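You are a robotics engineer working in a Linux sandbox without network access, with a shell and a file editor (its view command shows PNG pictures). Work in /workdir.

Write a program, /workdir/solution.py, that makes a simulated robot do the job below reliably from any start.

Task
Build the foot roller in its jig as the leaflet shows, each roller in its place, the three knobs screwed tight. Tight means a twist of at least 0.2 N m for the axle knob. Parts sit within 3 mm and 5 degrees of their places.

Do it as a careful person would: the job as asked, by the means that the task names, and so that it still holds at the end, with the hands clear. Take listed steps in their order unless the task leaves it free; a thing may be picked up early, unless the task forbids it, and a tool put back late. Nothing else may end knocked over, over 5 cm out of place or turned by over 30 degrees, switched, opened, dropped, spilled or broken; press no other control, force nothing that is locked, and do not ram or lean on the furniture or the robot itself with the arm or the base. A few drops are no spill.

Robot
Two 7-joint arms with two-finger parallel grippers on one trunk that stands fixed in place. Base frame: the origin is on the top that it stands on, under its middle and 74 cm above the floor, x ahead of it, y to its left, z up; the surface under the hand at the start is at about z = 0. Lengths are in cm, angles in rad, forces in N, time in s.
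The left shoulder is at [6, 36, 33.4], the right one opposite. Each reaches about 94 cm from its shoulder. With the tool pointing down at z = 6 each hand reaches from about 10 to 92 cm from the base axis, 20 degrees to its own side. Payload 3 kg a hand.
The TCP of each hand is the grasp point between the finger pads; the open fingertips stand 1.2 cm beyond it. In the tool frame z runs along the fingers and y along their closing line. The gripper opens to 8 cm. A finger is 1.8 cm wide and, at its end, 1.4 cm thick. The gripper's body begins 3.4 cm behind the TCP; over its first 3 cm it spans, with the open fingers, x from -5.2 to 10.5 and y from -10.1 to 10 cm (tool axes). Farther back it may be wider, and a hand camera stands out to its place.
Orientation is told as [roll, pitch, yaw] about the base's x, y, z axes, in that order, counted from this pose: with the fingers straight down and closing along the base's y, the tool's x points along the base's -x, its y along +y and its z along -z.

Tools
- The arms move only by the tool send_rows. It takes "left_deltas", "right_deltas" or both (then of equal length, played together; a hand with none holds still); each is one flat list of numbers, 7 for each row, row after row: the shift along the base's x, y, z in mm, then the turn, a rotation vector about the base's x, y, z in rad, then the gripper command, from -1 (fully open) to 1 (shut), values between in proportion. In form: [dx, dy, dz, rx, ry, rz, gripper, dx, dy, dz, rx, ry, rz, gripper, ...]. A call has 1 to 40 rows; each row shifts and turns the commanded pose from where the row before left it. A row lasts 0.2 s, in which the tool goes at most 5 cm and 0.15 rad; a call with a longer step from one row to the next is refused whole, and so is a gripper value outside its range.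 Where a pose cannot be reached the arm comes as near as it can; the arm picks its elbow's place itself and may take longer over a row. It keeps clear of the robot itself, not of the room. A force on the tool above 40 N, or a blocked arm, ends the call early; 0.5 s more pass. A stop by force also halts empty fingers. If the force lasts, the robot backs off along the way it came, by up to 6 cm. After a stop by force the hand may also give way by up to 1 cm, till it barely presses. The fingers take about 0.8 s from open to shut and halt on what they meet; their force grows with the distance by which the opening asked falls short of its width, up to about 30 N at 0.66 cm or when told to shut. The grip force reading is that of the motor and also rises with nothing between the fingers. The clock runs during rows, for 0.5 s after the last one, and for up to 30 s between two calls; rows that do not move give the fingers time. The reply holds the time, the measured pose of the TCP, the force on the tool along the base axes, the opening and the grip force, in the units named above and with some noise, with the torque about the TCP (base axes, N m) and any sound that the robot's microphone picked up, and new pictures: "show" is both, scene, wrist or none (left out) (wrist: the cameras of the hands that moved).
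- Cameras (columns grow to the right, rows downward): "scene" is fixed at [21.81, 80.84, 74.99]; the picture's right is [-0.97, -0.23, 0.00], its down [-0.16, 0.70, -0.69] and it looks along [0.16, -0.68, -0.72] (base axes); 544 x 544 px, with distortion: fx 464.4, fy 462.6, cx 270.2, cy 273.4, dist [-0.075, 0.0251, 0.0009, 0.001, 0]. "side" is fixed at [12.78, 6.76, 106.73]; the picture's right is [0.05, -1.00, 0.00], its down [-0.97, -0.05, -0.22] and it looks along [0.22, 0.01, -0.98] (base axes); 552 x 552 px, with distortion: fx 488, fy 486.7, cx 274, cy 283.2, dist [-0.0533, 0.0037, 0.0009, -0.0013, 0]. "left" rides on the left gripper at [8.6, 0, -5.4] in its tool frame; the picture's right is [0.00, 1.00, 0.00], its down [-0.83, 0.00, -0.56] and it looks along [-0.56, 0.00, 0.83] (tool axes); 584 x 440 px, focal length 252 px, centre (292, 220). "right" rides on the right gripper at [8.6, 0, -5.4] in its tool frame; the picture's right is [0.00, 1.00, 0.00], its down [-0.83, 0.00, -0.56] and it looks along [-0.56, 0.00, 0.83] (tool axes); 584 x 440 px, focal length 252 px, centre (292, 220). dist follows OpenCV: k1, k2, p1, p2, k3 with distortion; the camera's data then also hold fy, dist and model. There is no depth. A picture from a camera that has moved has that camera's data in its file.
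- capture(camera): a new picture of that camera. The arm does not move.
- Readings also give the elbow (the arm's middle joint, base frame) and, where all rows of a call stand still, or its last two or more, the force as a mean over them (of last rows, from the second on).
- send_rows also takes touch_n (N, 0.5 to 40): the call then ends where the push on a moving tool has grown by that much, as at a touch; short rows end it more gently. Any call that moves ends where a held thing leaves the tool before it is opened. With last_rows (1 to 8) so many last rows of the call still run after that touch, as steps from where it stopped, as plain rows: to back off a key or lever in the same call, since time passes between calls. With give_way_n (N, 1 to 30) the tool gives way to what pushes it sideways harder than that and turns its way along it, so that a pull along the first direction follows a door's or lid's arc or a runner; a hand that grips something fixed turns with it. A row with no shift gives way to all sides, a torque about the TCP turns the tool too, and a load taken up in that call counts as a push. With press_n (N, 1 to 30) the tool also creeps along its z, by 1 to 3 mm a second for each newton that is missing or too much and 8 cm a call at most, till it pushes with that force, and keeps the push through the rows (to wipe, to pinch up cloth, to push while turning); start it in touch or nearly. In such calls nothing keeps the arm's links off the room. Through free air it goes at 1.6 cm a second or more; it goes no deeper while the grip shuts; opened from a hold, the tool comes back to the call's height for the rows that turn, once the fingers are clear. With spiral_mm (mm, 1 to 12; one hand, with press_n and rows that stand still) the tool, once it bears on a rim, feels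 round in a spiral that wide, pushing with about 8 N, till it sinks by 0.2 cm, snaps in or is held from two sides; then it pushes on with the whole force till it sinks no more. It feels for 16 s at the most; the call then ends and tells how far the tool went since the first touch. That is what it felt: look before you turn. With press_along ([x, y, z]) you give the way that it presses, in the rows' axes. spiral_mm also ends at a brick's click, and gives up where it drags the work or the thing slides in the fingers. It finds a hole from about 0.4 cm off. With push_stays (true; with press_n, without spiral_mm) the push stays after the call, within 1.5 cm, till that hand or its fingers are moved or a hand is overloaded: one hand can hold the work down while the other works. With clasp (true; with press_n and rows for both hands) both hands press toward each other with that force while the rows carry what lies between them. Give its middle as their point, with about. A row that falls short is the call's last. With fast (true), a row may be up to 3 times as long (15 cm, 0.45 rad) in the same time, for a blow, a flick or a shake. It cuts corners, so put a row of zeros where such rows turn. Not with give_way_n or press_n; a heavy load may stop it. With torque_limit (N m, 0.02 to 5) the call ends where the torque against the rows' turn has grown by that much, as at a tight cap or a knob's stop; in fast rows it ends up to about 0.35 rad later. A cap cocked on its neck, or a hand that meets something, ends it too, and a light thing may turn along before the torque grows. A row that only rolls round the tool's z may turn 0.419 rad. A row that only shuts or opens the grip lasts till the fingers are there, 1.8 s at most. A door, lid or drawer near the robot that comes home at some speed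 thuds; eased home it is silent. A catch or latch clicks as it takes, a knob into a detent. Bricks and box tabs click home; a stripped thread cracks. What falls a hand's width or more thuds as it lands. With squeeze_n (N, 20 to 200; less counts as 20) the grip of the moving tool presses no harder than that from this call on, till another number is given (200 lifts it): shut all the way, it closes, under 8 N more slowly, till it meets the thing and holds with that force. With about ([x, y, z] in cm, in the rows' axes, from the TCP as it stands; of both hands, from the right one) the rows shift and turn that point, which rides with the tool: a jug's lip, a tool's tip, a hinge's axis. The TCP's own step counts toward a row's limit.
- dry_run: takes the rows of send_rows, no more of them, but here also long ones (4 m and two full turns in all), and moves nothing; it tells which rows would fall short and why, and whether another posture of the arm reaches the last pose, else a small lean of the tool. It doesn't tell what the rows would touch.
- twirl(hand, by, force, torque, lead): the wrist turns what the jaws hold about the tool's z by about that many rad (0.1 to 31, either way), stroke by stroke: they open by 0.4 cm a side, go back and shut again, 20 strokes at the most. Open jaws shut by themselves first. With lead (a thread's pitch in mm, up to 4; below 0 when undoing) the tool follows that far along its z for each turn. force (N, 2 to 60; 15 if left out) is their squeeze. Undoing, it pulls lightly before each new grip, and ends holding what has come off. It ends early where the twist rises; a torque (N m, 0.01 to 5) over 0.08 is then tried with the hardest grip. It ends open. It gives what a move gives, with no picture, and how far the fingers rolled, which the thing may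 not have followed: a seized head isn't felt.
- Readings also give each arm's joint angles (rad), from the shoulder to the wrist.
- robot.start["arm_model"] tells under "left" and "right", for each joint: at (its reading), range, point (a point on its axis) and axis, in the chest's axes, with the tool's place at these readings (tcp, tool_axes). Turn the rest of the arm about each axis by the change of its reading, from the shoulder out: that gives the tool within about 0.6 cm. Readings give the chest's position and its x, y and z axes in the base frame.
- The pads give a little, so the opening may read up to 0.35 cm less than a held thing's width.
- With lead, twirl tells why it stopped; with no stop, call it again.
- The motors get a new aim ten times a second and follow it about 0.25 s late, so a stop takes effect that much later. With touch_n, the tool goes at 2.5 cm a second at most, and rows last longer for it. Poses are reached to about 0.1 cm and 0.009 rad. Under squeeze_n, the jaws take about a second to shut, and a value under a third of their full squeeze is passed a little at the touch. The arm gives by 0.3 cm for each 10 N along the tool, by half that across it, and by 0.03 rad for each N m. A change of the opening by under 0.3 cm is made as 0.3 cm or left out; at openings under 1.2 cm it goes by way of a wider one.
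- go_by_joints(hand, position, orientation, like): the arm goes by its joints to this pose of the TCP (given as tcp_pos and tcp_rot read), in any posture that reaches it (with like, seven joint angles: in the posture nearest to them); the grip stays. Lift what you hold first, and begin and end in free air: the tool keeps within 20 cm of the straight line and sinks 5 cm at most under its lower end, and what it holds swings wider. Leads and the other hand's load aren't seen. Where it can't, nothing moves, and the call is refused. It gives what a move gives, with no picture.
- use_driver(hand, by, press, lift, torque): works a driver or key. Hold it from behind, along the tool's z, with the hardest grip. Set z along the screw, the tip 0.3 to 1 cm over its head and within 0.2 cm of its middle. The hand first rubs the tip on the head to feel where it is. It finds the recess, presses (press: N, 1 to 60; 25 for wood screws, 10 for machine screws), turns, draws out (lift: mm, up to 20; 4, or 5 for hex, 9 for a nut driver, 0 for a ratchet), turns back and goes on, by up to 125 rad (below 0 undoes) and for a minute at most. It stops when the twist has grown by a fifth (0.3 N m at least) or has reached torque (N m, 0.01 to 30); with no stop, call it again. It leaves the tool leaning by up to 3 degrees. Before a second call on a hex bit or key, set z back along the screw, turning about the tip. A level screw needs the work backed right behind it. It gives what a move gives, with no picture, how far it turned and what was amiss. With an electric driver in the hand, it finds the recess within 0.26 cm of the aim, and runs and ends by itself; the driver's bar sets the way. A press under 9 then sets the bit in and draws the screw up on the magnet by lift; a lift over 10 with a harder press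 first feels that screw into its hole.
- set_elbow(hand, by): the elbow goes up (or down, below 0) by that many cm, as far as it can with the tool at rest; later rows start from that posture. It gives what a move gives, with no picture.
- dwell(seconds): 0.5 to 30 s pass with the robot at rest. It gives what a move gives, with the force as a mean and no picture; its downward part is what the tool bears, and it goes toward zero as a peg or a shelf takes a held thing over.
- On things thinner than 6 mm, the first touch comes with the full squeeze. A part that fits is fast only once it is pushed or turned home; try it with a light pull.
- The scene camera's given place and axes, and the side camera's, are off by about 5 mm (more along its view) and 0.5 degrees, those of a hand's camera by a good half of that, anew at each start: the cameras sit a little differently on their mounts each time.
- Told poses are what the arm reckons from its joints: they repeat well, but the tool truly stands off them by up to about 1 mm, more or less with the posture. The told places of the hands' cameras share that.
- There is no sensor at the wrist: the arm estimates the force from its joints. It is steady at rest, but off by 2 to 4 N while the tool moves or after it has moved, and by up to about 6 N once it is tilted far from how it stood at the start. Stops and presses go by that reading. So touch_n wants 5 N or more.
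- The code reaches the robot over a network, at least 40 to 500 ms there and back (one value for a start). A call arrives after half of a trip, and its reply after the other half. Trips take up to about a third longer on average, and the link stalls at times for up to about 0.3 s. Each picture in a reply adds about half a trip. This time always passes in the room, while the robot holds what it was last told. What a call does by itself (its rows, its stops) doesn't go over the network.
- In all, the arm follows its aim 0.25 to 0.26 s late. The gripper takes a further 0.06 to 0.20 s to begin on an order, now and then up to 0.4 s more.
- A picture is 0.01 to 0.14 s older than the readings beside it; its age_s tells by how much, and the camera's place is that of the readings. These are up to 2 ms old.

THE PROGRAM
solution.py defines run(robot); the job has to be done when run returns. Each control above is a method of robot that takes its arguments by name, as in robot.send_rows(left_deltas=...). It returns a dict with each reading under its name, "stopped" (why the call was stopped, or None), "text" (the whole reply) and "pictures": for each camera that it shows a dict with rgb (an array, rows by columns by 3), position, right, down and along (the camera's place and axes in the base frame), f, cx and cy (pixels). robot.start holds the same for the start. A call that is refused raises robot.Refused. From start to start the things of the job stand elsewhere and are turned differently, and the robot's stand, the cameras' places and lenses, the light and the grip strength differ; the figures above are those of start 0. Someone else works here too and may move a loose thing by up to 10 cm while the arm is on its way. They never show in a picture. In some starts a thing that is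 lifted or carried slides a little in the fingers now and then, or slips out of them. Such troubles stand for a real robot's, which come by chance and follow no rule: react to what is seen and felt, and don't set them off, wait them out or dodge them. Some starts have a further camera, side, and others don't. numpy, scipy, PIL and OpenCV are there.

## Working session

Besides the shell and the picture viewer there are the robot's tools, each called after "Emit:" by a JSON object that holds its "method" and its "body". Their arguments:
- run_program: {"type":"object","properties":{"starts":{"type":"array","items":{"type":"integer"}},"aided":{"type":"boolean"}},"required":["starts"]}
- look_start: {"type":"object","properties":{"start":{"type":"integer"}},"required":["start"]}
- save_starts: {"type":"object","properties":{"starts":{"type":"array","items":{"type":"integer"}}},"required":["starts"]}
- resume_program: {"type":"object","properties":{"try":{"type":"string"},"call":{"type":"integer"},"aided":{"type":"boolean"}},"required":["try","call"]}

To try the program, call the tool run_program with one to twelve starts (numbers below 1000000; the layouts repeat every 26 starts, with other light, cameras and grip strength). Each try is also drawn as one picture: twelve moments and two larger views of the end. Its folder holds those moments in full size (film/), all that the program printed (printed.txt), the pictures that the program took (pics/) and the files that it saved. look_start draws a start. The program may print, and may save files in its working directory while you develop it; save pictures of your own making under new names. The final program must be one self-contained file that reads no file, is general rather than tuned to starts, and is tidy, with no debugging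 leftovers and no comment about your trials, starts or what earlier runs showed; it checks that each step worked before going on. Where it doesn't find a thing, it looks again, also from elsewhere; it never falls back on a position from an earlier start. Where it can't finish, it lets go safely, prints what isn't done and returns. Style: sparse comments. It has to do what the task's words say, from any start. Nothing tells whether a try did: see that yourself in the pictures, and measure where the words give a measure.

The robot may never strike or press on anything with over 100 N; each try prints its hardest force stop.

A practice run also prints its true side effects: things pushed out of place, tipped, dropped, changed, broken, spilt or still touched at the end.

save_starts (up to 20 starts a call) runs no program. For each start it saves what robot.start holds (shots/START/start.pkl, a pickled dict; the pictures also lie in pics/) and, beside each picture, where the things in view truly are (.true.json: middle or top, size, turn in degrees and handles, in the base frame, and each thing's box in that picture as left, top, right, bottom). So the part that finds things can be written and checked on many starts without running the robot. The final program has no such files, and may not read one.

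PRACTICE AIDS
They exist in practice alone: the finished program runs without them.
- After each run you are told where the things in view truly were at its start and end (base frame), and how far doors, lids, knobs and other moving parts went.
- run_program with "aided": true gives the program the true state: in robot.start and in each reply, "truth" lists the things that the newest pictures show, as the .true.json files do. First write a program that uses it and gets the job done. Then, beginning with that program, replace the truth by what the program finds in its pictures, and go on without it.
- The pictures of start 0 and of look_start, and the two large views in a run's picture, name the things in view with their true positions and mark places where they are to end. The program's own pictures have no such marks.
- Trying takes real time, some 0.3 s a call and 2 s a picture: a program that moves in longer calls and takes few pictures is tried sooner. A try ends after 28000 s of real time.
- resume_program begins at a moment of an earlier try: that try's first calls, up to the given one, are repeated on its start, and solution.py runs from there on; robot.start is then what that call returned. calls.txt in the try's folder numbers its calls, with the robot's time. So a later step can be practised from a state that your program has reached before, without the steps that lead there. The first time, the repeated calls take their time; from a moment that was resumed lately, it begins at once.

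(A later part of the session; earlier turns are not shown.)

View /workdir/v/a.png

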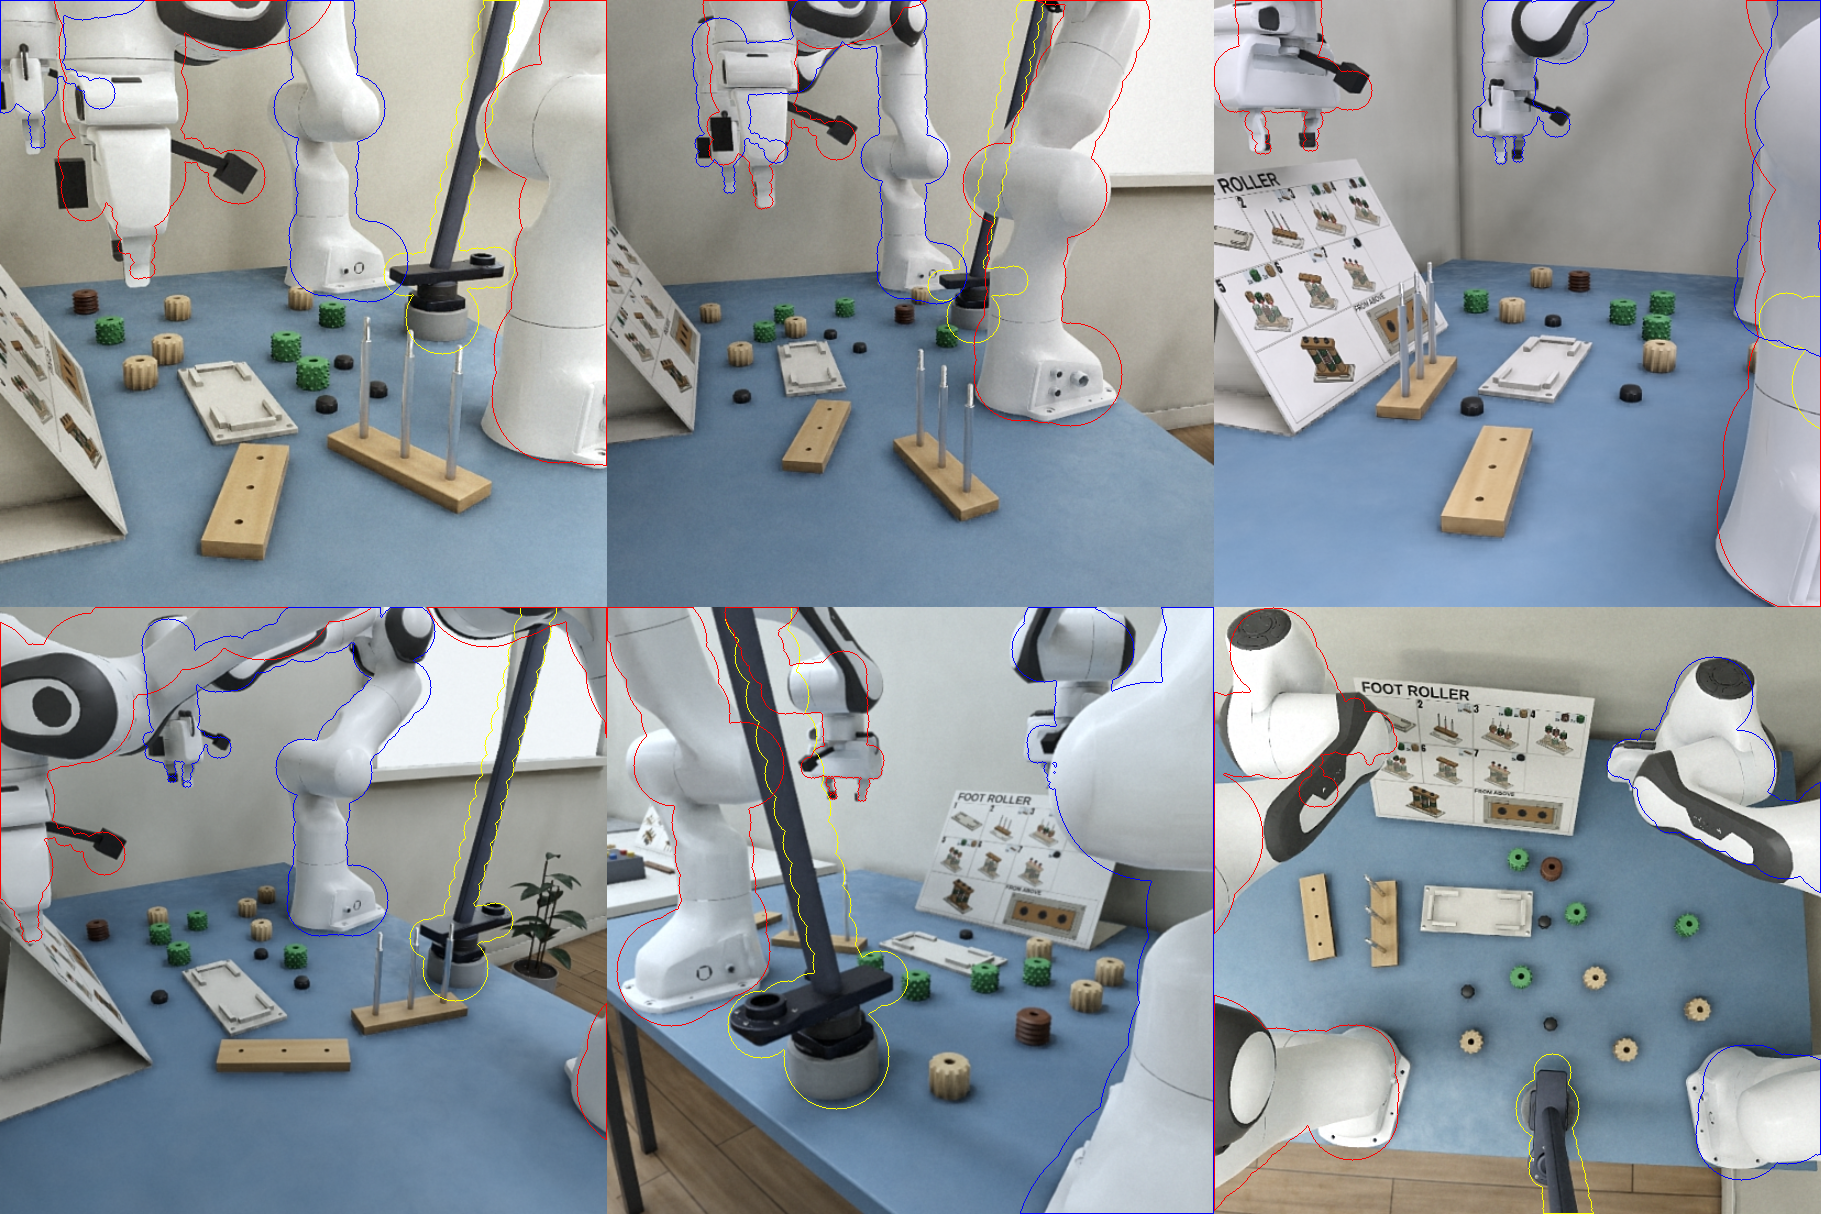

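```bash
cd /workdir && ls -la . src runs && cat src/a_head.py src/b_arm.py && cat mont.py vis0.py t1.py
```

```text
.:
total 84
drwxr-xr-x  8 agent agent 4096 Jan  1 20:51 .
drwxr-xr-x 22 root  root  4096 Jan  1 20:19 ..
-rw-r--r--  1 agent agent 1575 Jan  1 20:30 base.py
-rw-r--r--  1 agent agent 3164 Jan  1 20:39 kin0.py
-rw-r--r--  1 agent agent 2122 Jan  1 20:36 mont.py
drwxr-xr-x  2 agent agent 4096 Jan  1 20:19 pics
drwxr-xr-x  7 agent agent 4096 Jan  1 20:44 runs
drwxr-xr-x 42 agent agent 4096 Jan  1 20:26 shots
-rw-r--r--  1 agent agent 7168 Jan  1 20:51 sol.py
-rw-r--r--  1 agent agent 5386 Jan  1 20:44 solution.py
drwxr-xr-x  2 agent agent 4096 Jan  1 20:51 src
drwxr-xr-x  3 agent agent 4096 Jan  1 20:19 start0
-rw-r--r--  1 agent agent 1735 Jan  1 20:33 t1.py
-rw-r--r--  1 agent agent 1470 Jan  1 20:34 t2.py
-rw-r--r--  1 agent agent 1304 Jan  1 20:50 t3.py
-rw-r--r--  1 agent agent 1068 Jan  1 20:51 t4.py
drwxr-xr-x  2 agent agent 4096 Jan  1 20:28 v
-rw-r--r--  1 agent agent 2262 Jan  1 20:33 vis0.py
-rw-r--r--  1 agent agent  304 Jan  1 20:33 x0.npy

runs:
total 28
drwxr-xr-x 7 agent agent 4096 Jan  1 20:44 .
drwxr-xr-x 8 agent agent 4096 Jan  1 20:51 ..
drwxr-xr-x 4 agent agent 4096 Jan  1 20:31 003_start0
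drwxr-xr-x 4 agent agent 4096 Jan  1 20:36 004_start0
drwxr-xr-x 4 agent agent 4096 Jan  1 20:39 005_start0
drwxr-xr-x 4 agent agent 4096 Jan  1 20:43 006_start0
drwxr-xr-x 4 agent agent 4096 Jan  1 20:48 007_start0

src:
total 20
drwxr-xr-x 2 agent agent 4096 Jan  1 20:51 .
drwxr-xr-x 8 agent agent 4096 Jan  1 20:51 ..
-rw-r--r-- 1 agent agent 1732 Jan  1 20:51 a_head.py
-rw-r--r-- 1 agent agent 5436 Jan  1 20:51 b_arm.py
"""Builds the foot roller: axle board into the jig, nine rollers, side board, three knobs."""
import cv2
import numpy as np
from scipy.optimize import least_squares
from scipy.sparse.csgraph import dijkstra
from scipy.spatial.distance import cdist
from scipy.spatial.transform import Rotation

HANDS = ("left", "right")
UP = np.array([0.0, 0.0, 1.0])
DOWN_POSE = np.diag([-1.0, 1.0, -1.0])

# The leaflet's order: three layers of rollers, each told from one end of the row to the other.
LAYERS = (("fluted", "studded", "fluted"), ("studded", "ridged", "studded"), ("fluted", "studded", "fluted"))
ROLLERS = ("fluted", "studded", "ridged")
BOARDS = ("axle board", "side board")

# Sizes in cm.
JIG = (22.4, 9.6, 0.8)
BOARD = (17.6, 5.2, 1.6)
LEAFLET = (42.0, 19.3, 26.5)
PITCH = 5.73
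AXLE_TOP, AXLE_SHOULDER = 15.05, 12.6
ROLLER_R, ROLLER_H, BORE_R = 2.2, 3.6, 0.55
KNOB_R, KNOB_H = 1.35, 1.7


class Trouble(Exception):
    """A step did not work out."""


def heading(angle):
    return np.array([np.cos(angle), np.sin(angle), 0.0])


def wrap(angle, period=2 * np.pi):
    return (angle + period / 2) % period - period / 2


def turn(vector):
    return Rotation.from_rotvec(vector).as_matrix()


def tool_axes(yaw, tilt=0.0):
    """Fingers down; a tilt above 0 swings them toward the camera's side."""
    return turn(UP * yaw) @ DOWN_POSE @ turn([0.0, tilt, 0.0])


def yaw_of(axes):
    return np.arctan2(-axes[..., 0, 1], axes[..., 1, 1])


def chain(a, b, radius, spacing=None):
    """Balls (x, y, z, radius) along a line."""
    a, b = np.asarray(a, float), np.asarray(b, float)
    count = int(np.ceil(np.linalg.norm(b - a) / (spacing or radius))) + 1
    return np.c_[np.linspace(a, b, count), np.full(count, radius)]


HAND_BALLS = np.vstack([
    chain([0, -7, -7.2], [0, 7, -7.2], 3.3, 3.5),
    chain([0, -8.4, -5.3], [0, 8.4, -5.3], 1.9, 2.4),
    chain([-3.8, -4, -5], [-3.8, 4, -5], 1.6, 2.7),
    chain([-3.8, -4, -7.5], [-3.8, 4, -7.5], 1.6, 2.7),
    chain([3.5, 0, -9], [6.5, 0, -7.2], 1.1, 2.0),
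    [[8.7, -0.6, -5.8, 2.3], [8.7, 0.6, -5.8, 2.3]],
])
MAST_BALLS = np.vstack([
    [[0, 0, 2, 6.0]], chain([-9, 0, 9.5], [7, 0, 9.5], 3.4), chain([1.5, 0, 10], [-14, 0, 83], 2.8, 3.5),
    [[-13, 0, 90, 5.0], [-9, 0, 95, 8.0]],
])


def finger_balls(gap):
    return np.array([[x, side * (gap / 2 + out), z, radius] for side in (-1, 1) for x, out, z, radius in
                     ((-0.3, 0.7, 0.45, 0.75), (0.3, 0.7, 0.45, 0.75), (0, 1.0, -1.0, 1.05), (0, 1.6, -2.5, 1.25))])


class Arm:
    """Kinematics of one arm and a hull of balls round it, for many postures at a time."""

    def __init__(self, start, hand):
        model, chest = start["arm_model"][hand], np.array(start["chest position"])
        self.hand = hand
        self.at = np.array(model["at"])
        self.low, self.high = np.array(model["range"]).T
        self.point = np.array(model["point"]) + chest
        self.axis = np.array(model["axis"]) / np.linalg.norm(model["axis"], axis=1)[:, None]
        self.tcp = np.array(model["tcp"]) + chest
        self.axes = Rotation.from_matrix(np.transpose(model["tool_axes"])).as_matrix()
        self.sense = self.axis[0, 2]
        self.shoulder = self.point[0]

        p, a, foot = self.point, self.axis, self.shoulder * [1, 1, 0]
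        fore = a[4] * np.sign(a[4] @ (p[4] - p[3]))
        tool = self.axes[:, 2]
        links = (
            (0, chain(foot + UP * 4, foot + UP * 9, 7.5)), (0, chain(foot + [-5, 0, 4], foot + [-9, 0, 3], 8.5)),
            (0, chain(foot + UP * 15, foot + UP * 25, 6.2)),
            (1, chain(p[0] - 6.5 * a[1], p[0] + 6.5 * a[1], 6.3)),
            (2, chain(p[0] + 0.25 * (p[2] - p[0]), p[0] + 0.85 * (p[2] - p[0]), 6.3)),
            (3, chain(p[3] - 5.8 * a[3], p[3] + 5.8 * a[3], 6.0)),
            (4, chain(p[4] - 32 * fore, p[4] - 20 * fore, 6.1)),
            (5, chain(p[4] - 17 * fore + 5 * a[5], p[4] - 6 * fore + 8 * a[5], 4.0)),
            (5, chain(p[4] - 0.5 * a[5], p[4] + 8 * a[5], 5.0)),
            (6, chain(p[6] - 14 * tool, p[6] - 2 * tool, 4.9, 4.0)),
        )
        self.link = np.concatenate([[k] * len(balls) for k, balls in links])
        self.hull = np.vstack([balls for _, balls in links])

    def frames(self, q):
        rot, shift = np.tile(np.eye(3), (len(q), 1, 1)), np.zeros((len(q), 3))
        rots, shifts = [rot], [shift]
        for j in range(7):
            cross, angle = np.cross(np.eye(3), self.axis[j]), (q[:, j] - self.at[j])[:, None, None]
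            step = np.eye(3) + np.sin(angle) * cross + (1 - np.cos(angle)) * (cross @ cross)
            shift = shift + np.einsum("nij,nj->ni", rot, self.point[j] - step @ self.point[j])
            rot = rot @ step
            rots.append(rot)
            shifts.append(shift)
        return np.stack(rots, 1), np.stack(shifts, 1)

    def forward(self, q):
        rots, shifts = self.frames(np.atleast_2d(q))
        return rots[:, 7] @ self.tcp + shifts[:, 7], rots[:, 7] @ self.axes

    def inverse(self, places, axes, swivel=0.0, seed=None):
        """Postures for tool poses with the third joint held, and which of them reach their pose."""
        places = np.atleast_2d(places)
        axes = np.broadcast_to(axes, (len(places), 3, 3))
        if seed is None:
            bearing = np.arctan2(places[:, 1] - self.shoulder[1], places[:, 0] - self.shoulder[0])
            middle = (self.low[6] + self.high[6]) / 2
            q = np.tile([0.0, 0.0, 0.0, 2.3, 0.0, 0.85, 0.0], (len(places), 1))
            q[:, 2] = swivel
            q[:, 0] = self.sense * bearing - swivel
            q[:, 6] = wrap(self.sense * (bearing - yaw_of(axes)) - middle) + middle
        else:
            q = np.array(np.broadcast_to(seed, (len(places), 7)))
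        for _ in range(20):
            rots, shifts = self.frames(q)
            tip = rots[:, 7] @ self.tcp + shifts[:, 7]
            twist = Rotation.from_matrix(axes @ (rots[:, 7] @ self.axes).transpose(0, 2, 1)).as_rotvec()
            error = np.c_[(places - tip) / 30, twist]
            if np.abs(error).max() < 1e-4:
                break
            axis = np.einsum("njab,jb->nja", rots[:, :7], self.axis)
            lever = tip[:, None] - np.einsum("njab,jb->nja", rots[:, :7], self.point) - shifts[:, :7]
            jac = np.concatenate([np.cross(axis, lever) / 30, axis], 2)
            jac[:, 2] = 0
            step = (jac @ np.linalg.solve(jac.transpose(0, 2, 1) @ jac + 1e-3 * np.eye(6), error[..., None]))[..., 0]
            step /= np.maximum(1, np.abs(step).max(1, keepdims=True) / 0.5)
            q = np.clip(q + step, self.low + 0.03, self.high - 0.03)
        return q, np.linalg.norm(error, axis=1) < 3e-3

    def balls(self, q, tool_balls):
        """Centres for each posture, radii and link numbers; the tool's balls are told in its own frame."""
        rots, shifts = self.frames(np.atleast_2d(q))
        link = np.r_[self.link, np.full(len(tool_balls), 7)]
        rest = np.vstack([self.hull[:, :3], self.tcp + tool_balls[:, :3] @ self.axes.T])
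        centres = np.einsum("nmab,mb->nma", rots[:, link], rest) + shifts[:, link]
        return centres, np.r_[self.hull[:, 3], tool_balls[:, 3]], link


import sys,pickle,numpy as np,cv2
def load(i): return pickle.load(open(f'shots/{i}/start.pkl','rb'))
def mont(ims,cols):
    h=max(i.shape[0] for i in ims); w=max(i.shape[1] for i in ims)
    rows=(len(ims)+cols-1)//cols
    o=np.zeros((rows*h,cols*w,3),np.uint8)
    for k,i in enumerate(ims):
        o[k//cols*h:k//cols*h+i.shape[0],k%cols*w:k%cols*w+i.shape[1]]=i
    return o
def save(n,im): cv2.imwrite(n,im[:,:,::-1])
import json
def truth(i):
    s=load(i);T={}
    for c in s['pictures']:
        for t in json.load(open(f'shots/{i}/pics/000_{c}.true.json'))['things']:
            T[(t['name'],tuple(t['centre']))]=t
    return list(T.values())
def project(p,P):
    P=np.asarray(P,float)
    d=P-np.asarray(p['position'])
    z=d@np.asarray(p['along']);x=d@np.asarray(p['right'])/z;y=d@np.asarray(p['down'])/z
    if 'dist' in p:
        k1,k2,p1,p2,k3=p['dist'];r2=x*x+y*y;g=1+k1*r2+k2*r2*r2+k3*r2**3
        x,y=x*g+2*p1*x*y+p2*(r2+2*x*x),y*g+p1*(r2+2*y*y)+2*p2*x*y
    return np.stack([p['cx']+p['f']*x,p['cy']+p.get('fy',p['f'])*y],-1),z
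def rect(p,o,u,v,w,h):
    a,b=np.meshgrid(np.arange(w),np.arange(h))
    P=np.asarray(o)+a[...,None]*np.asarray(u)+b[...,None]*np.asarray(v)
    uv,z=project(p,P);uv[z<0]=-100
    return cv2.remap(p['rgb'],uv[...,0].astype('f4'),uv[...,1].astype('f4'),cv2.INTER_CUBIC)
def pic(run,n,cam='left'):
    p=json.load(open(f'runs/{run}/pics/{n:03d}_{cam}.json'))
    for k in('position','right','down','along'): p[k]=np.array(p[k])
    p['rgb']=cv2.imread(f'runs/{run}/pics/{n:03d}_{cam}.png')[:,:,::-1].copy(); return p
import glob,os
def allpics(run,cam='left'): return sorted(int(os.path.basename(f).split('_')[0]) for f in glob.glob(f'runs/{run}/pics/*_{cam}.png'))
def sheet(run,cam='left',ns=None,cols=4,k=.75,crop=None,out='v/a.png'):
    ims=[]
    for n in ns or allpics(run,cam)[1:]:
        im=pic(run,n,cam)['rgb']
        if crop: im=im[crop[1]:crop[3],crop[0]:crop[2]]
        im=cv2.resize(im,None,fx=k,fy=k,interpolation=cv2.INTER_AREA if k<1 else cv2.INTER_CUBIC);cv2.putText(im,str(n),(3,16),0,.6,(255,255,0),2);ims.append(im)
    save(out,mont(ims,cols))
import numpy as np, cv2
from scipy.spatial.transform import Rotation as Rot
from scipy.optimize import least_squares
class View:
    def __init__(s,p):
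        s.rgb=p['rgb'].astype('f4'); s.p0=np.array(p['position'],float)
        s.R0=Rot.from_matrix(np.stack([p['right'],p['down'],p['along']],1)).as_matrix()
        s.f=p['f']; s.c=np.array([p['cx'],p['cy']])-.5; s.set(np.zeros(6))
    def set(s,d):
        s.p=s.p0+s.R0@d[:3]; s.R=s.R0@Rot.from_rotvec(d[3:6]).as_matrix(); s.k=1+(d[6] if len(d)>6 else 0)
    def project(s,P):
        c=(np.asarray(P,float)-s.p)@s.R
        return s.c+s.f*s.k*c[...,:2]/c[...,2:]
    def plane(s,uv,z):
        uv=np.asarray(uv,float);d=np.concatenate([(uv-s.c)/s.f/s.k,np.ones(uv.shape[:-1]+(1,))],-1)@s.R.T
        return s.p+d*((z-s.p[2])/d[...,2:])
    def sample(s,uv,im=None):
        return cv2.remap(s.rgb if im is None else im,uv[...,0].astype('f4'),uv[...,1].astype('f4'),cv2.INTER_CUBIC,borderMode=cv2.BORDER_REPLICATE)
def box(x,y,a,L,W,z0,z1):
    c,s=np.cos(a),np.sin(a)
    return np.array([[x+c*u*L/2-s*v*W/2,y+s*u*L/2+c*v*W/2,z] for z in(z0,z1) for u,v in((1,1),(-1,1),(-1,-1),(1,-1))])
def hull_samples(v,V,step=4,trim=3):
    uv=v.project(V);h=cv2.convexHull(uv.astype('f4'),returnPoints=False)[:,0];out=[]
    for i,j in zip(h,np.roll(h,-1)):
        L=np.linalg.norm(uv[j]-uv[i])
        if L<2*trim+step: continue
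        for t in np.arange(trim,L-trim,step)/L: out.append((i,j,t))
    o=np.array(out);i,j,t=o[:,0].astype(int),o[:,1].astype(int),o[:,2:]
    p=uv[i]*(1-t)+uv[j]*t;d=uv[j]-uv[i];d/=np.linalg.norm(d,axis=1)[:,None];n=np.stack([d[:,1],-d[:,0]],1)
    n*=np.sign(((p-uv.mean(0))*n).sum(1))[:,None]
    return i,j,p,n
def edges(v,p,n,L,feat):
    o=np.arange(-L,L+.01,.25);t=n[:,::-1]*[1,-1]
    pr=sum(v.sample(p[:,None]+n[:,None]*o[:,None]+k*t[:,None],feat) for k in(-1,0,1))/3
    g=pr[:,6:]-pr[:,:-6];k=g[:,1:-1].argmax(1)+1;r=np.arange(len(k))
    a,b,c=g[r,k-1],g[r,k],g[r,k+1];off=o[k+3]+.25*np.clip(.5*(a-c)/(a-2*b+c-1e-9),-1,1)
    H,W=feat.shape
    ok=(p[:,0]>4)&(p[:,0]<W-5)&(p[:,1]>4)&(p[:,1]<H-5)
    return p+n*off[:,None],b*ok
def line_res(v,V,i,j,q):
    uv=v.project(V);d=uv[j]-uv[i];d/=np.linalg.norm(d,axis=1)[:,None];e=q-uv[i]
    return e[:,0]*d[:,1]-e[:,1]*d[:,0]
from mont import *; from vis0 import *
np.set_printoptions(precision=3,suppress=True,linewidth=150)
vs={n:View(pic('003_start0',n)) for n in (2,4,7,11,15,17,19,22,27)}
v=vs[7]; print(v.plane(np.array([[37,44],[1339,46],[1118,496],[186,495]])/3+[105,65],.6))
names=['jig','axle','side']
x=np.r_[np.zeros(7), 38,15.7,np.pi/2,22.6,9.6,.6, 33.8,34.6,np.radians(-173),34.3,48.4,np.radians(15),17.6,5.2,1.6]
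def shapes(x): return [box(*x[7:12],0,x[12]),box(*x[13:16],x[19],x[20],0,x[21]),box(*x[16:19],x[19],x[20],0,x[21])]
use={0:(2,4,7,11,15,17),1:(2,4,11,17,19,22),2:(2,22,27)}
for L in (12,6,3,2.5):
    obs=[]
    for k,V in enumerate(shapes(x)):
        for n in use[k]:
            v=vs[n];v.set(x[:7]);i,j,p,nn=hull_samples(v,V)
            q,w=edges(v,p,nn,L,v.rgb[...,2]-v.rgb[...,0]);m=w>10
            obs.append((k,n,i[m],j[m],q[m]))
    def res(x,sep=False):
        S=shapes(x);r=[]
        for v in vs.values(): v.set(x[:7])
        for k,n,i,j,q in obs: r.append(line_res(vs[n],S[k],i,j,q))
        return r if sep else np.concatenate(r+[[x[6]*1e4]])
    x=least_squares(res,x,loss='cauchy',f_scale=L/8,x_scale='jac').x
    print(x[:3],np.degrees(x[3:6]),x[6:])
for o,r in zip(obs,res(x,True)): print(o[:2],len(r),np.median(r),np.median(abs(r)))
np.save('x0.npy',x)
# each view on its own
for k,n,i,j,q in obs:
    v=vs[n];S=shapes(x)[k]
    d=least_squares(lambda d:line_res(v,S+d,i,j,q),np.zeros(3),loss='cauchy',f_scale=.3);print(k,n,d.x,np.median(abs(d.fun)))
ims=[rect(dict(rgb=vs[n].rgb.astype('u1'),position=vs[n].p,right=vs[n].R[:,0],down=vs[n].R[:,1],along=vs[n].R[:,2],f=251.7,cx=291.5,cy=219.5),[x[7]+6,x[8]+12.5,z],[0,-.02,0],[-.02,0,0],1250,600) for n,z in((7,x[12]),(11,x[12]+.8))]
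save('v/a.png',mont(ims,1))
```

```bash
cd /workdir && cat base.py solution.py t4.py; cat shots/0/pics/000_scene.true.json | head -c 3000
```

```text
import numpy as np, time, pickle, os
from scipy.spatial.transform import Rotation as Rot
R0=np.diag([-1.,1,-1])
def rpy(r): return Rot.from_euler('xyz',r).as_matrix()@R0
def down(yaw,tilt=0): return Rot.from_euler('z',yaw).as_matrix()@R0@Rot.from_euler('y',tilt).as_matrix()
class B:
    def __init__(s,robot):
        s.r=robot; s.last=robot.start; s.g={'left':-1,'right':-1}; s.log=[]
    def pose(s,h): return np.array(s.last[h+'_tcp_pos']),rpy(s.last[h+'_tcp_rot'])
    def rows(s,h,p,R,step=4,rs=.12,n=None):
        p0,Ra=s.pose(h); R=Ra if R is None else R
        rv=Rot.from_matrix(R@Ra.T).as_rotvec(); d=np.array(p)-p0
        n=n or int(max(1,np.ceil(np.linalg.norm(d)/step),np.ceil(np.linalg.norm(rv)/rs)))
        return [float(x) for x in [*(d*10/n),*(rv/n),s.g[h]]]*n
    def call(s,name,**k):
        t=time.time(); r=getattr(s.r,name)(**k)
        if 't' in r: s.last=r
        s.log.append((name,k,r)); return r
    def go(s,h,p,R=None,step=4,rs=.12,n=None,v=True,**k):
        r=s.call('send_rows',**{h+'_deltas':s.rows(h,p,R,step,rs,n)},**k)
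        if v: s.say(h,'go '+str(np.round(p,2)))
        return r
    def say(s,h,m=''):
        r=s.last
        print(m,'t',r['t'],r[h+'_tcp_pos'],r[h+'_tcp_rot'],'F',r[h+'_ft_force'],'M',r[h+'_moment'],'gap',r[h+'_finger_gap'],r[h+'_finger_force'],r['stopped'])
    def grip(s,h,g,**k):
        s.g[h]=g; r=s.call('send_rows',**{h+'_deltas':[0,0,0,0,0,0,g]},**k); s.say(h,'grip'); return r
    def cap(s,c): return s.call('capture',camera=c)
    def save(s): pickle.dump((s.r.start,s.log),open('log.pkl','wb'))
import numpy as np, time, pickle, os
from scipy.spatial.transform import Rotation as Rot
R0=np.diag([-1.,1,-1])
def rpy(r): return Rot.from_euler('xyz',r).as_matrix()@R0
def down(yaw,tilt=0): return Rot.from_euler('z',yaw).as_matrix()@R0@Rot.from_euler('y',tilt).as_matrix()
class B:
    def __init__(s,robot):
        s.r=robot; s.last=robot.start; s.g={'left':-1,'right':-1}; s.log=[]
    def pose(s,h): return np.array(s.last[h+'_tcp_pos']),rpy(s.last[h+'_tcp_rot'])
    def rows(s,h,p,R,step=4,rs=.12,n=None):
        p0,Ra=s.pose(h); R=Ra if R is None else R
        rv=Rot.from_matrix(R@Ra.T).as_rotvec(); d=np.array(p)-p0
        n=n or int(max(1,np.ceil(np.linalg.norm(d)/step),np.ceil(np.linalg.norm(rv)/rs)))
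        return [float(x) for x in [*(d*10/n),*(rv/n),s.g[h]]]*n
    def call(s,name,**k):
        t=time.time(); r=getattr(s.r,name)(**k)
        if 't' in r: s.last=r
        s.log.append((name,k,r)); return r
    def go(s,h,p,R=None,step=4,rs=.12,n=None,v=True,**k):
        r=s.call('send_rows',**{h+'_deltas':s.rows(h,p,R,step,rs,n)},**k)
        if v: s.say(h,'go '+str(np.round(p,2)))
        return r
    def say(s,h,m=''):
        r=s.last
        print(m,'t',r['t'],r[h+'_tcp_pos'],r[h+'_tcp_rot'],'F',r[h+'_ft_force'],'M',r[h+'_moment'],'gap',r[h+'_finger_gap'],r[h+'_finger_force'],r['stopped'])
    def grip(s,h,g,**k):
        s.g[h]=g; r=s.call('send_rows',**{h+'_deltas':[0,0,0,0,0,0,g]},**k); s.say(h,'grip'); return r
    def cap(s,c): return s.call('capture',camera=c)
    def save(s): pickle.dump((s.r.start,s.log),open('log.pkl','wb'))
def rotations(axis,angle):
    K=np.cross(np.eye(3),axis);a=angle[...,None,None]
    return np.eye(3)+np.sin(a)*K+(1-np.cos(a))*(K@K)
class Kin:
    def __init__(s,start,h):
        m=start['arm_model'][h];o=np.array(start['chest position'])
        s.at=np.array(m['at']);s.lo,s.hi=np.array(m['range']).T
        s.pt=np.array(m['point'])+o;s.ax=np.array(m['axis']);s.ax/=np.linalg.norm(s.ax,axis=1)[:,None]
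        s.tcp=np.array(m['tcp'])+o;s.R=Rot.from_matrix(np.array(m['tool_axes']).T).as_matrix();s.sg=s.ax[0,2]
    def frames(s,q):
        R=np.broadcast_to(np.eye(3),(len(q),3,3));t=np.zeros((len(q),3));F=[(R,t)]
        for j in range(7):
            Q=rotations(s.ax[j],q[:,j]-s.at[j]);t=t+(R@(s.pt[j]-Q@s.pt[j])[...,None])[...,0];R=R@Q;F.append((R,t))
        return F
    def fk(s,q):
        R,t=s.frames(np.atleast_2d(q))[-1];return R@s.tcp+t,R@s.R
    def ik(s,p,R,q3=0.):
        p=np.atleast_2d(p).astype(float);R=np.reshape(R,(-1,3,3));d=p-s.pt[0];a=np.arctan2(d[:,1],d[:,0])
        yaw=np.arctan2(-R[:,0,1],R[:,1,1])
        q=np.tile([0,0,0,2.3,0,.85,0.],(len(p),1));q[:,2]=q3;q[:,0]=s.sg*a-q3
        q[:,6]=(s.sg*(a-yaw)+.785+np.pi)%(2*np.pi)-np.pi-.785
        for _ in range(30):
            F=s.frames(q);Q,t=F[-1];c=Q@s.tcp+t
            e=np.c_[(p-c)/30,Rot.from_matrix(R@(Q@s.R).transpose(0,2,1)).as_rotvec()]
            J=np.stack([np.c_[np.cross(F[j][0]@s.ax[j],c-F[j][0]@s.pt[j]-F[j][1])/30,F[j][0]@s.ax[j]]*(j!=2) for j in range(7)],2)
            dq=(J.transpose(0,2,1)@np.linalg.solve(J@J.transpose(0,2,1)+1e-3*np.eye(6),e[...,None]))[...,0]
            q=np.clip(q+dq/np.maximum(1,abs(dq).max(1,keepdims=True)/.4),s.lo+.02,s.hi-.02)
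        return q,np.linalg.norm(e,axis=1)<2e-3
def unrpy(R): return [float(x) for x in Rot.from_matrix(R@R0).as_euler('xyz')]
class B2(B):
    def __init__(s,robot,start=None):
        B.__init__(s,robot);s.k={h:Kin(start or robot.start,h) for h in('left','right')}
    def jump(s,h,p,R,q3=0.):
        q,ok=s.k[h].ik(p,R,q3);t=s.last['t'];q0=np.array(s.last[h+'_joint angles'])
        r=s.call('go_by_joints',hand=h,position=[float(x) for x in p],orientation=unrpy(R),like=[float(x) for x in q[0]])
        s.say(h,f'jump {np.round(p,2)} {ok} dt {r["t"]-t:.1f} dq {abs(q[0]-q0).max():.2f} err {np.round(r[h+"_joint angles"]-q[0],2)}');s.extra()
    def extra(s):
        e=[l for l in s.last['text'].split('\n') if not l.startswith(('left_','right_','chest','t:')) and 'joints allow' not in l]
        if e: print('   >>',e)
    def fine(s,h,p,R,n=3):
        for i in range(n): s.go(h,p,R)
    def true(s,name):
        r=s.cap('side')
        for t in r.get('truth',[]):
            if name in t['name']: print('   ',t['name'],t['centre'],t['yaw'],t['tilt'],t['foot_top_z'])
class B3(B2):
    cmd={}
    def pose(s,h): return s.cmd.get(h) or B.pose(s,h)
    def go(s,h,p,R=None,**k):
        R=s.pose(h)[1] if R is None else R
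        r=B.go(s,h,p,R,**k);s.cmd[h]=(np.array(p,float),R)
        if r['stopped'] or 'press_n' in k: s.cmd[h]=(np.array([p[0],p[1],r[h+'_tcp_pos'][2]]),R)
        return r
    def jump(s,h,p,R,q3=0.):
        B2.jump(s,h,p,R,q3);s.cmd[h]=(np.array(p,float),R)
def run(robot):
    st=pickle.load(open('/workdir/shots/0/start.pkl','rb'))
    b=B3(robot,st);h='left';H=np.pi/2
    J=np.array([37.5,16.05,0]);Z=lambda z:np.array([0,0,z])
    b.g[h]=0
    b.go(h,J+Z(20),None);b.jump(h,J+Z(20),down(0));b.go(h,J+Z(16.5),down(0));b.grip(h,1)
    def kn():
        r=b.cap(h);print('    ',[t['yaw'] for t in r['truth'] if 'knob' in t['name'] and t['centre'][2]>10],[t['yaw'] for t in r['truth'] if 'board' in t['name']])
    kn()
    for i in range(22):
        r=b.call('send_rows',left_deltas=[0,0,0,0,0,-.02 if i<10 else -.05,1]);b.say(h,'turn');b.extra()
        if i%2: kn()
    b.grip(h,0);kn()
    b.save()
from mont import *; from sol import *
ims=[]
for i,c in ((7,'side'),(4,'side'),(13,'side'),(3,'side'),(12,'side'),(0,'side')):
    s=load(i);p=s['pictures'][c];im=cv2.resize(p['rgb'],None,fx=1.1,fy=1.1)
    B=[MAST_BALLS]
    for h in HANDS:
        a=Arm(s,h);C,r,l=a.balls(np.array(s[h+'_joint angles']),np.vstack([HAND_BALLS,finger_balls(8)]));B.append(np.c_[C[0],r])
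    for b,col in zip(B,((255,255,0),(255,0,0),(0,0,255))):
        uv,z=project(p,b[:,:3]);m=np.zeros(im.shape[:2],'u1')
        for u,zz,r in zip(uv,z,b[:,3]):
            if zz>5 and abs(u).max()<900: cv2.circle(m,tuple((u*1.1).astype(int).tolist()),int(1.1*r*p['f']/zz),1,-1)
        cv2.drawContours(im,cv2.findContours(m,cv2.RETR_LIST,cv2.CHAIN_APPROX_NONE)[0],-1,col,1)
    ims.append(im)
save('v/a.png',mont(ims,3))
s=load(0);a=Arm(s,'left');q=np.array([1.895,-0.503,-1.131,3.032,-0.972,0.559,0.504]);C,r,l=a.balls(q,np.vstack([HAND_BALLS,finger_balls(8)]))
D=cdist(C[0],C[0])-r-r[:,None]
for i in range(4): print(i,[round(D[l==i][:,l==j].min(),1) for j in range(4,8)])
print(a.forward(q))
{"time_s": 0.0, "things": [{"name": "axle board", "centre": [33.8, 34.6, 7.5], "size": [17.6, 5.2, 15.0], "yaw": -173.0, "tilt": 0, "foot_top_z": [0.0, 15.1], "box": [213, 315, 310, 384]}, {"name": "side board", "centre": [34.3, 48.4, 0.8], "size": [17.6, 5.2, 1.6], "yaw": 15.0, "tilt": 0, "foot_top_z": [0.0, 1.6], "box": [186, 415, 293, 451]}, {"name": "fluted roller", "centre": [24.9, -8.1, 1.8], "size": [4.4, 4.4, 3.6], "yaw": 139.0, "tilt": 0, "foot_top_z": [0.0, 3.6], "box": [330, 215, 348, 236]}, {"name": "studded roller", "centre": [36.6, -26.4, 1.8], "size": [4.4, 4.4, 3.6], "yaw": 96.0, "tilt": 0, "foot_top_z": [0.0, 3.6], "box": [296, 169, 313, 187]}, {"name": "fluted roller", "centre": [19.8, -28.3, 1.8], "size": [4.4, 4.4, 3.6], "yaw": 54.0, "tilt": 0, "foot_top_z": [0.0, 3.6], "box": [357, 172, 375, 191]}, {"name": "studded roller", "centre": [37.7, -4.0, 1.8], "size": [4.4, 4.4, 3.6], "yaw": 166.0, "tilt": 0, "foot_top_z": [0.0, 3.6], "box": [275, 218, 293, 240]}, {"name": "ridged roller", "centre": [46.9, 1.3, 1.8], "size": [4.4, 4.4, 3.6], "yaw": -2.0, "tilt": 0, "foot_top_z":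 [0.0, 3.6], "box": [232, 227, 252, 248]}, {"name": "studded roller", "centre": [24.3, 6.3, 1.8], "size": [4.4, 4.4, 3.6], "yaw": 34.0, "tilt": 0, "foot_top_z": [0.0, 3.6], "box": [323, 255, 344, 278]}, {"name": "fluted roller", "centre": [11.4, 15.0, 1.8], "size": [4.4, 4.4, 3.6], "yaw": 180.0, "tilt": 0, "foot_top_z": [0.0, 3.6], "box": [378, 293, 401, 317]}, {"name": "studded roller", "centre": [48.5, 8.2, 1.8], "size": [4.4, 4.4, 3.6], "yaw": 161.0, "tilt": 0, "foot_top_z": [0.0, 3.6], "box": [217, 244, 237, 267]}, {"name": "fluted roller", "centre": [11.5, -14.3, 1.8], "size": [4.4, 4.4, 3.6], "yaw": 163.0, "tilt": 0, "foot_top_z": [0.0, 3.6], "box": [385, 208, 405, 228]}, {"name": "axle knob", "centre": [15.6, 0.1, 0.9], "size": [2.8, 2.8, 1.7], "yaw": -144.0, "tilt": 0, "foot_top_z": [0.0, 1.7], "box": [368, 251, 380, 263]}, {"name": "axle knob", "centre": [21.0, 16.7, 0.9], "size": [2.8, 2.8, 1.7], "yaw": -109.0, "tilt": 0, "foot_top_z": [0.0, 1.7], "box": [336, 300, 348, 313]}, {"name": "axle knob", "centre": [35.9, 2.2, 0.9], "size": [2.8, 2.8, 1.7], "yaw": 163.0, "tilt": 0, "foot_top_z": [0.0, 1.7], "box": [280, 245, 292, 256]}, {"name": "foot roller leaflet", "centre": [65.6, 17.6, 13.3], "size": [42.0, 19.3, 26.5], "yaw": -93.0, "tilt": 0, "foot_top_z": [0.0, 26.5], "box": [20, 156, 215, 365]}]}
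```

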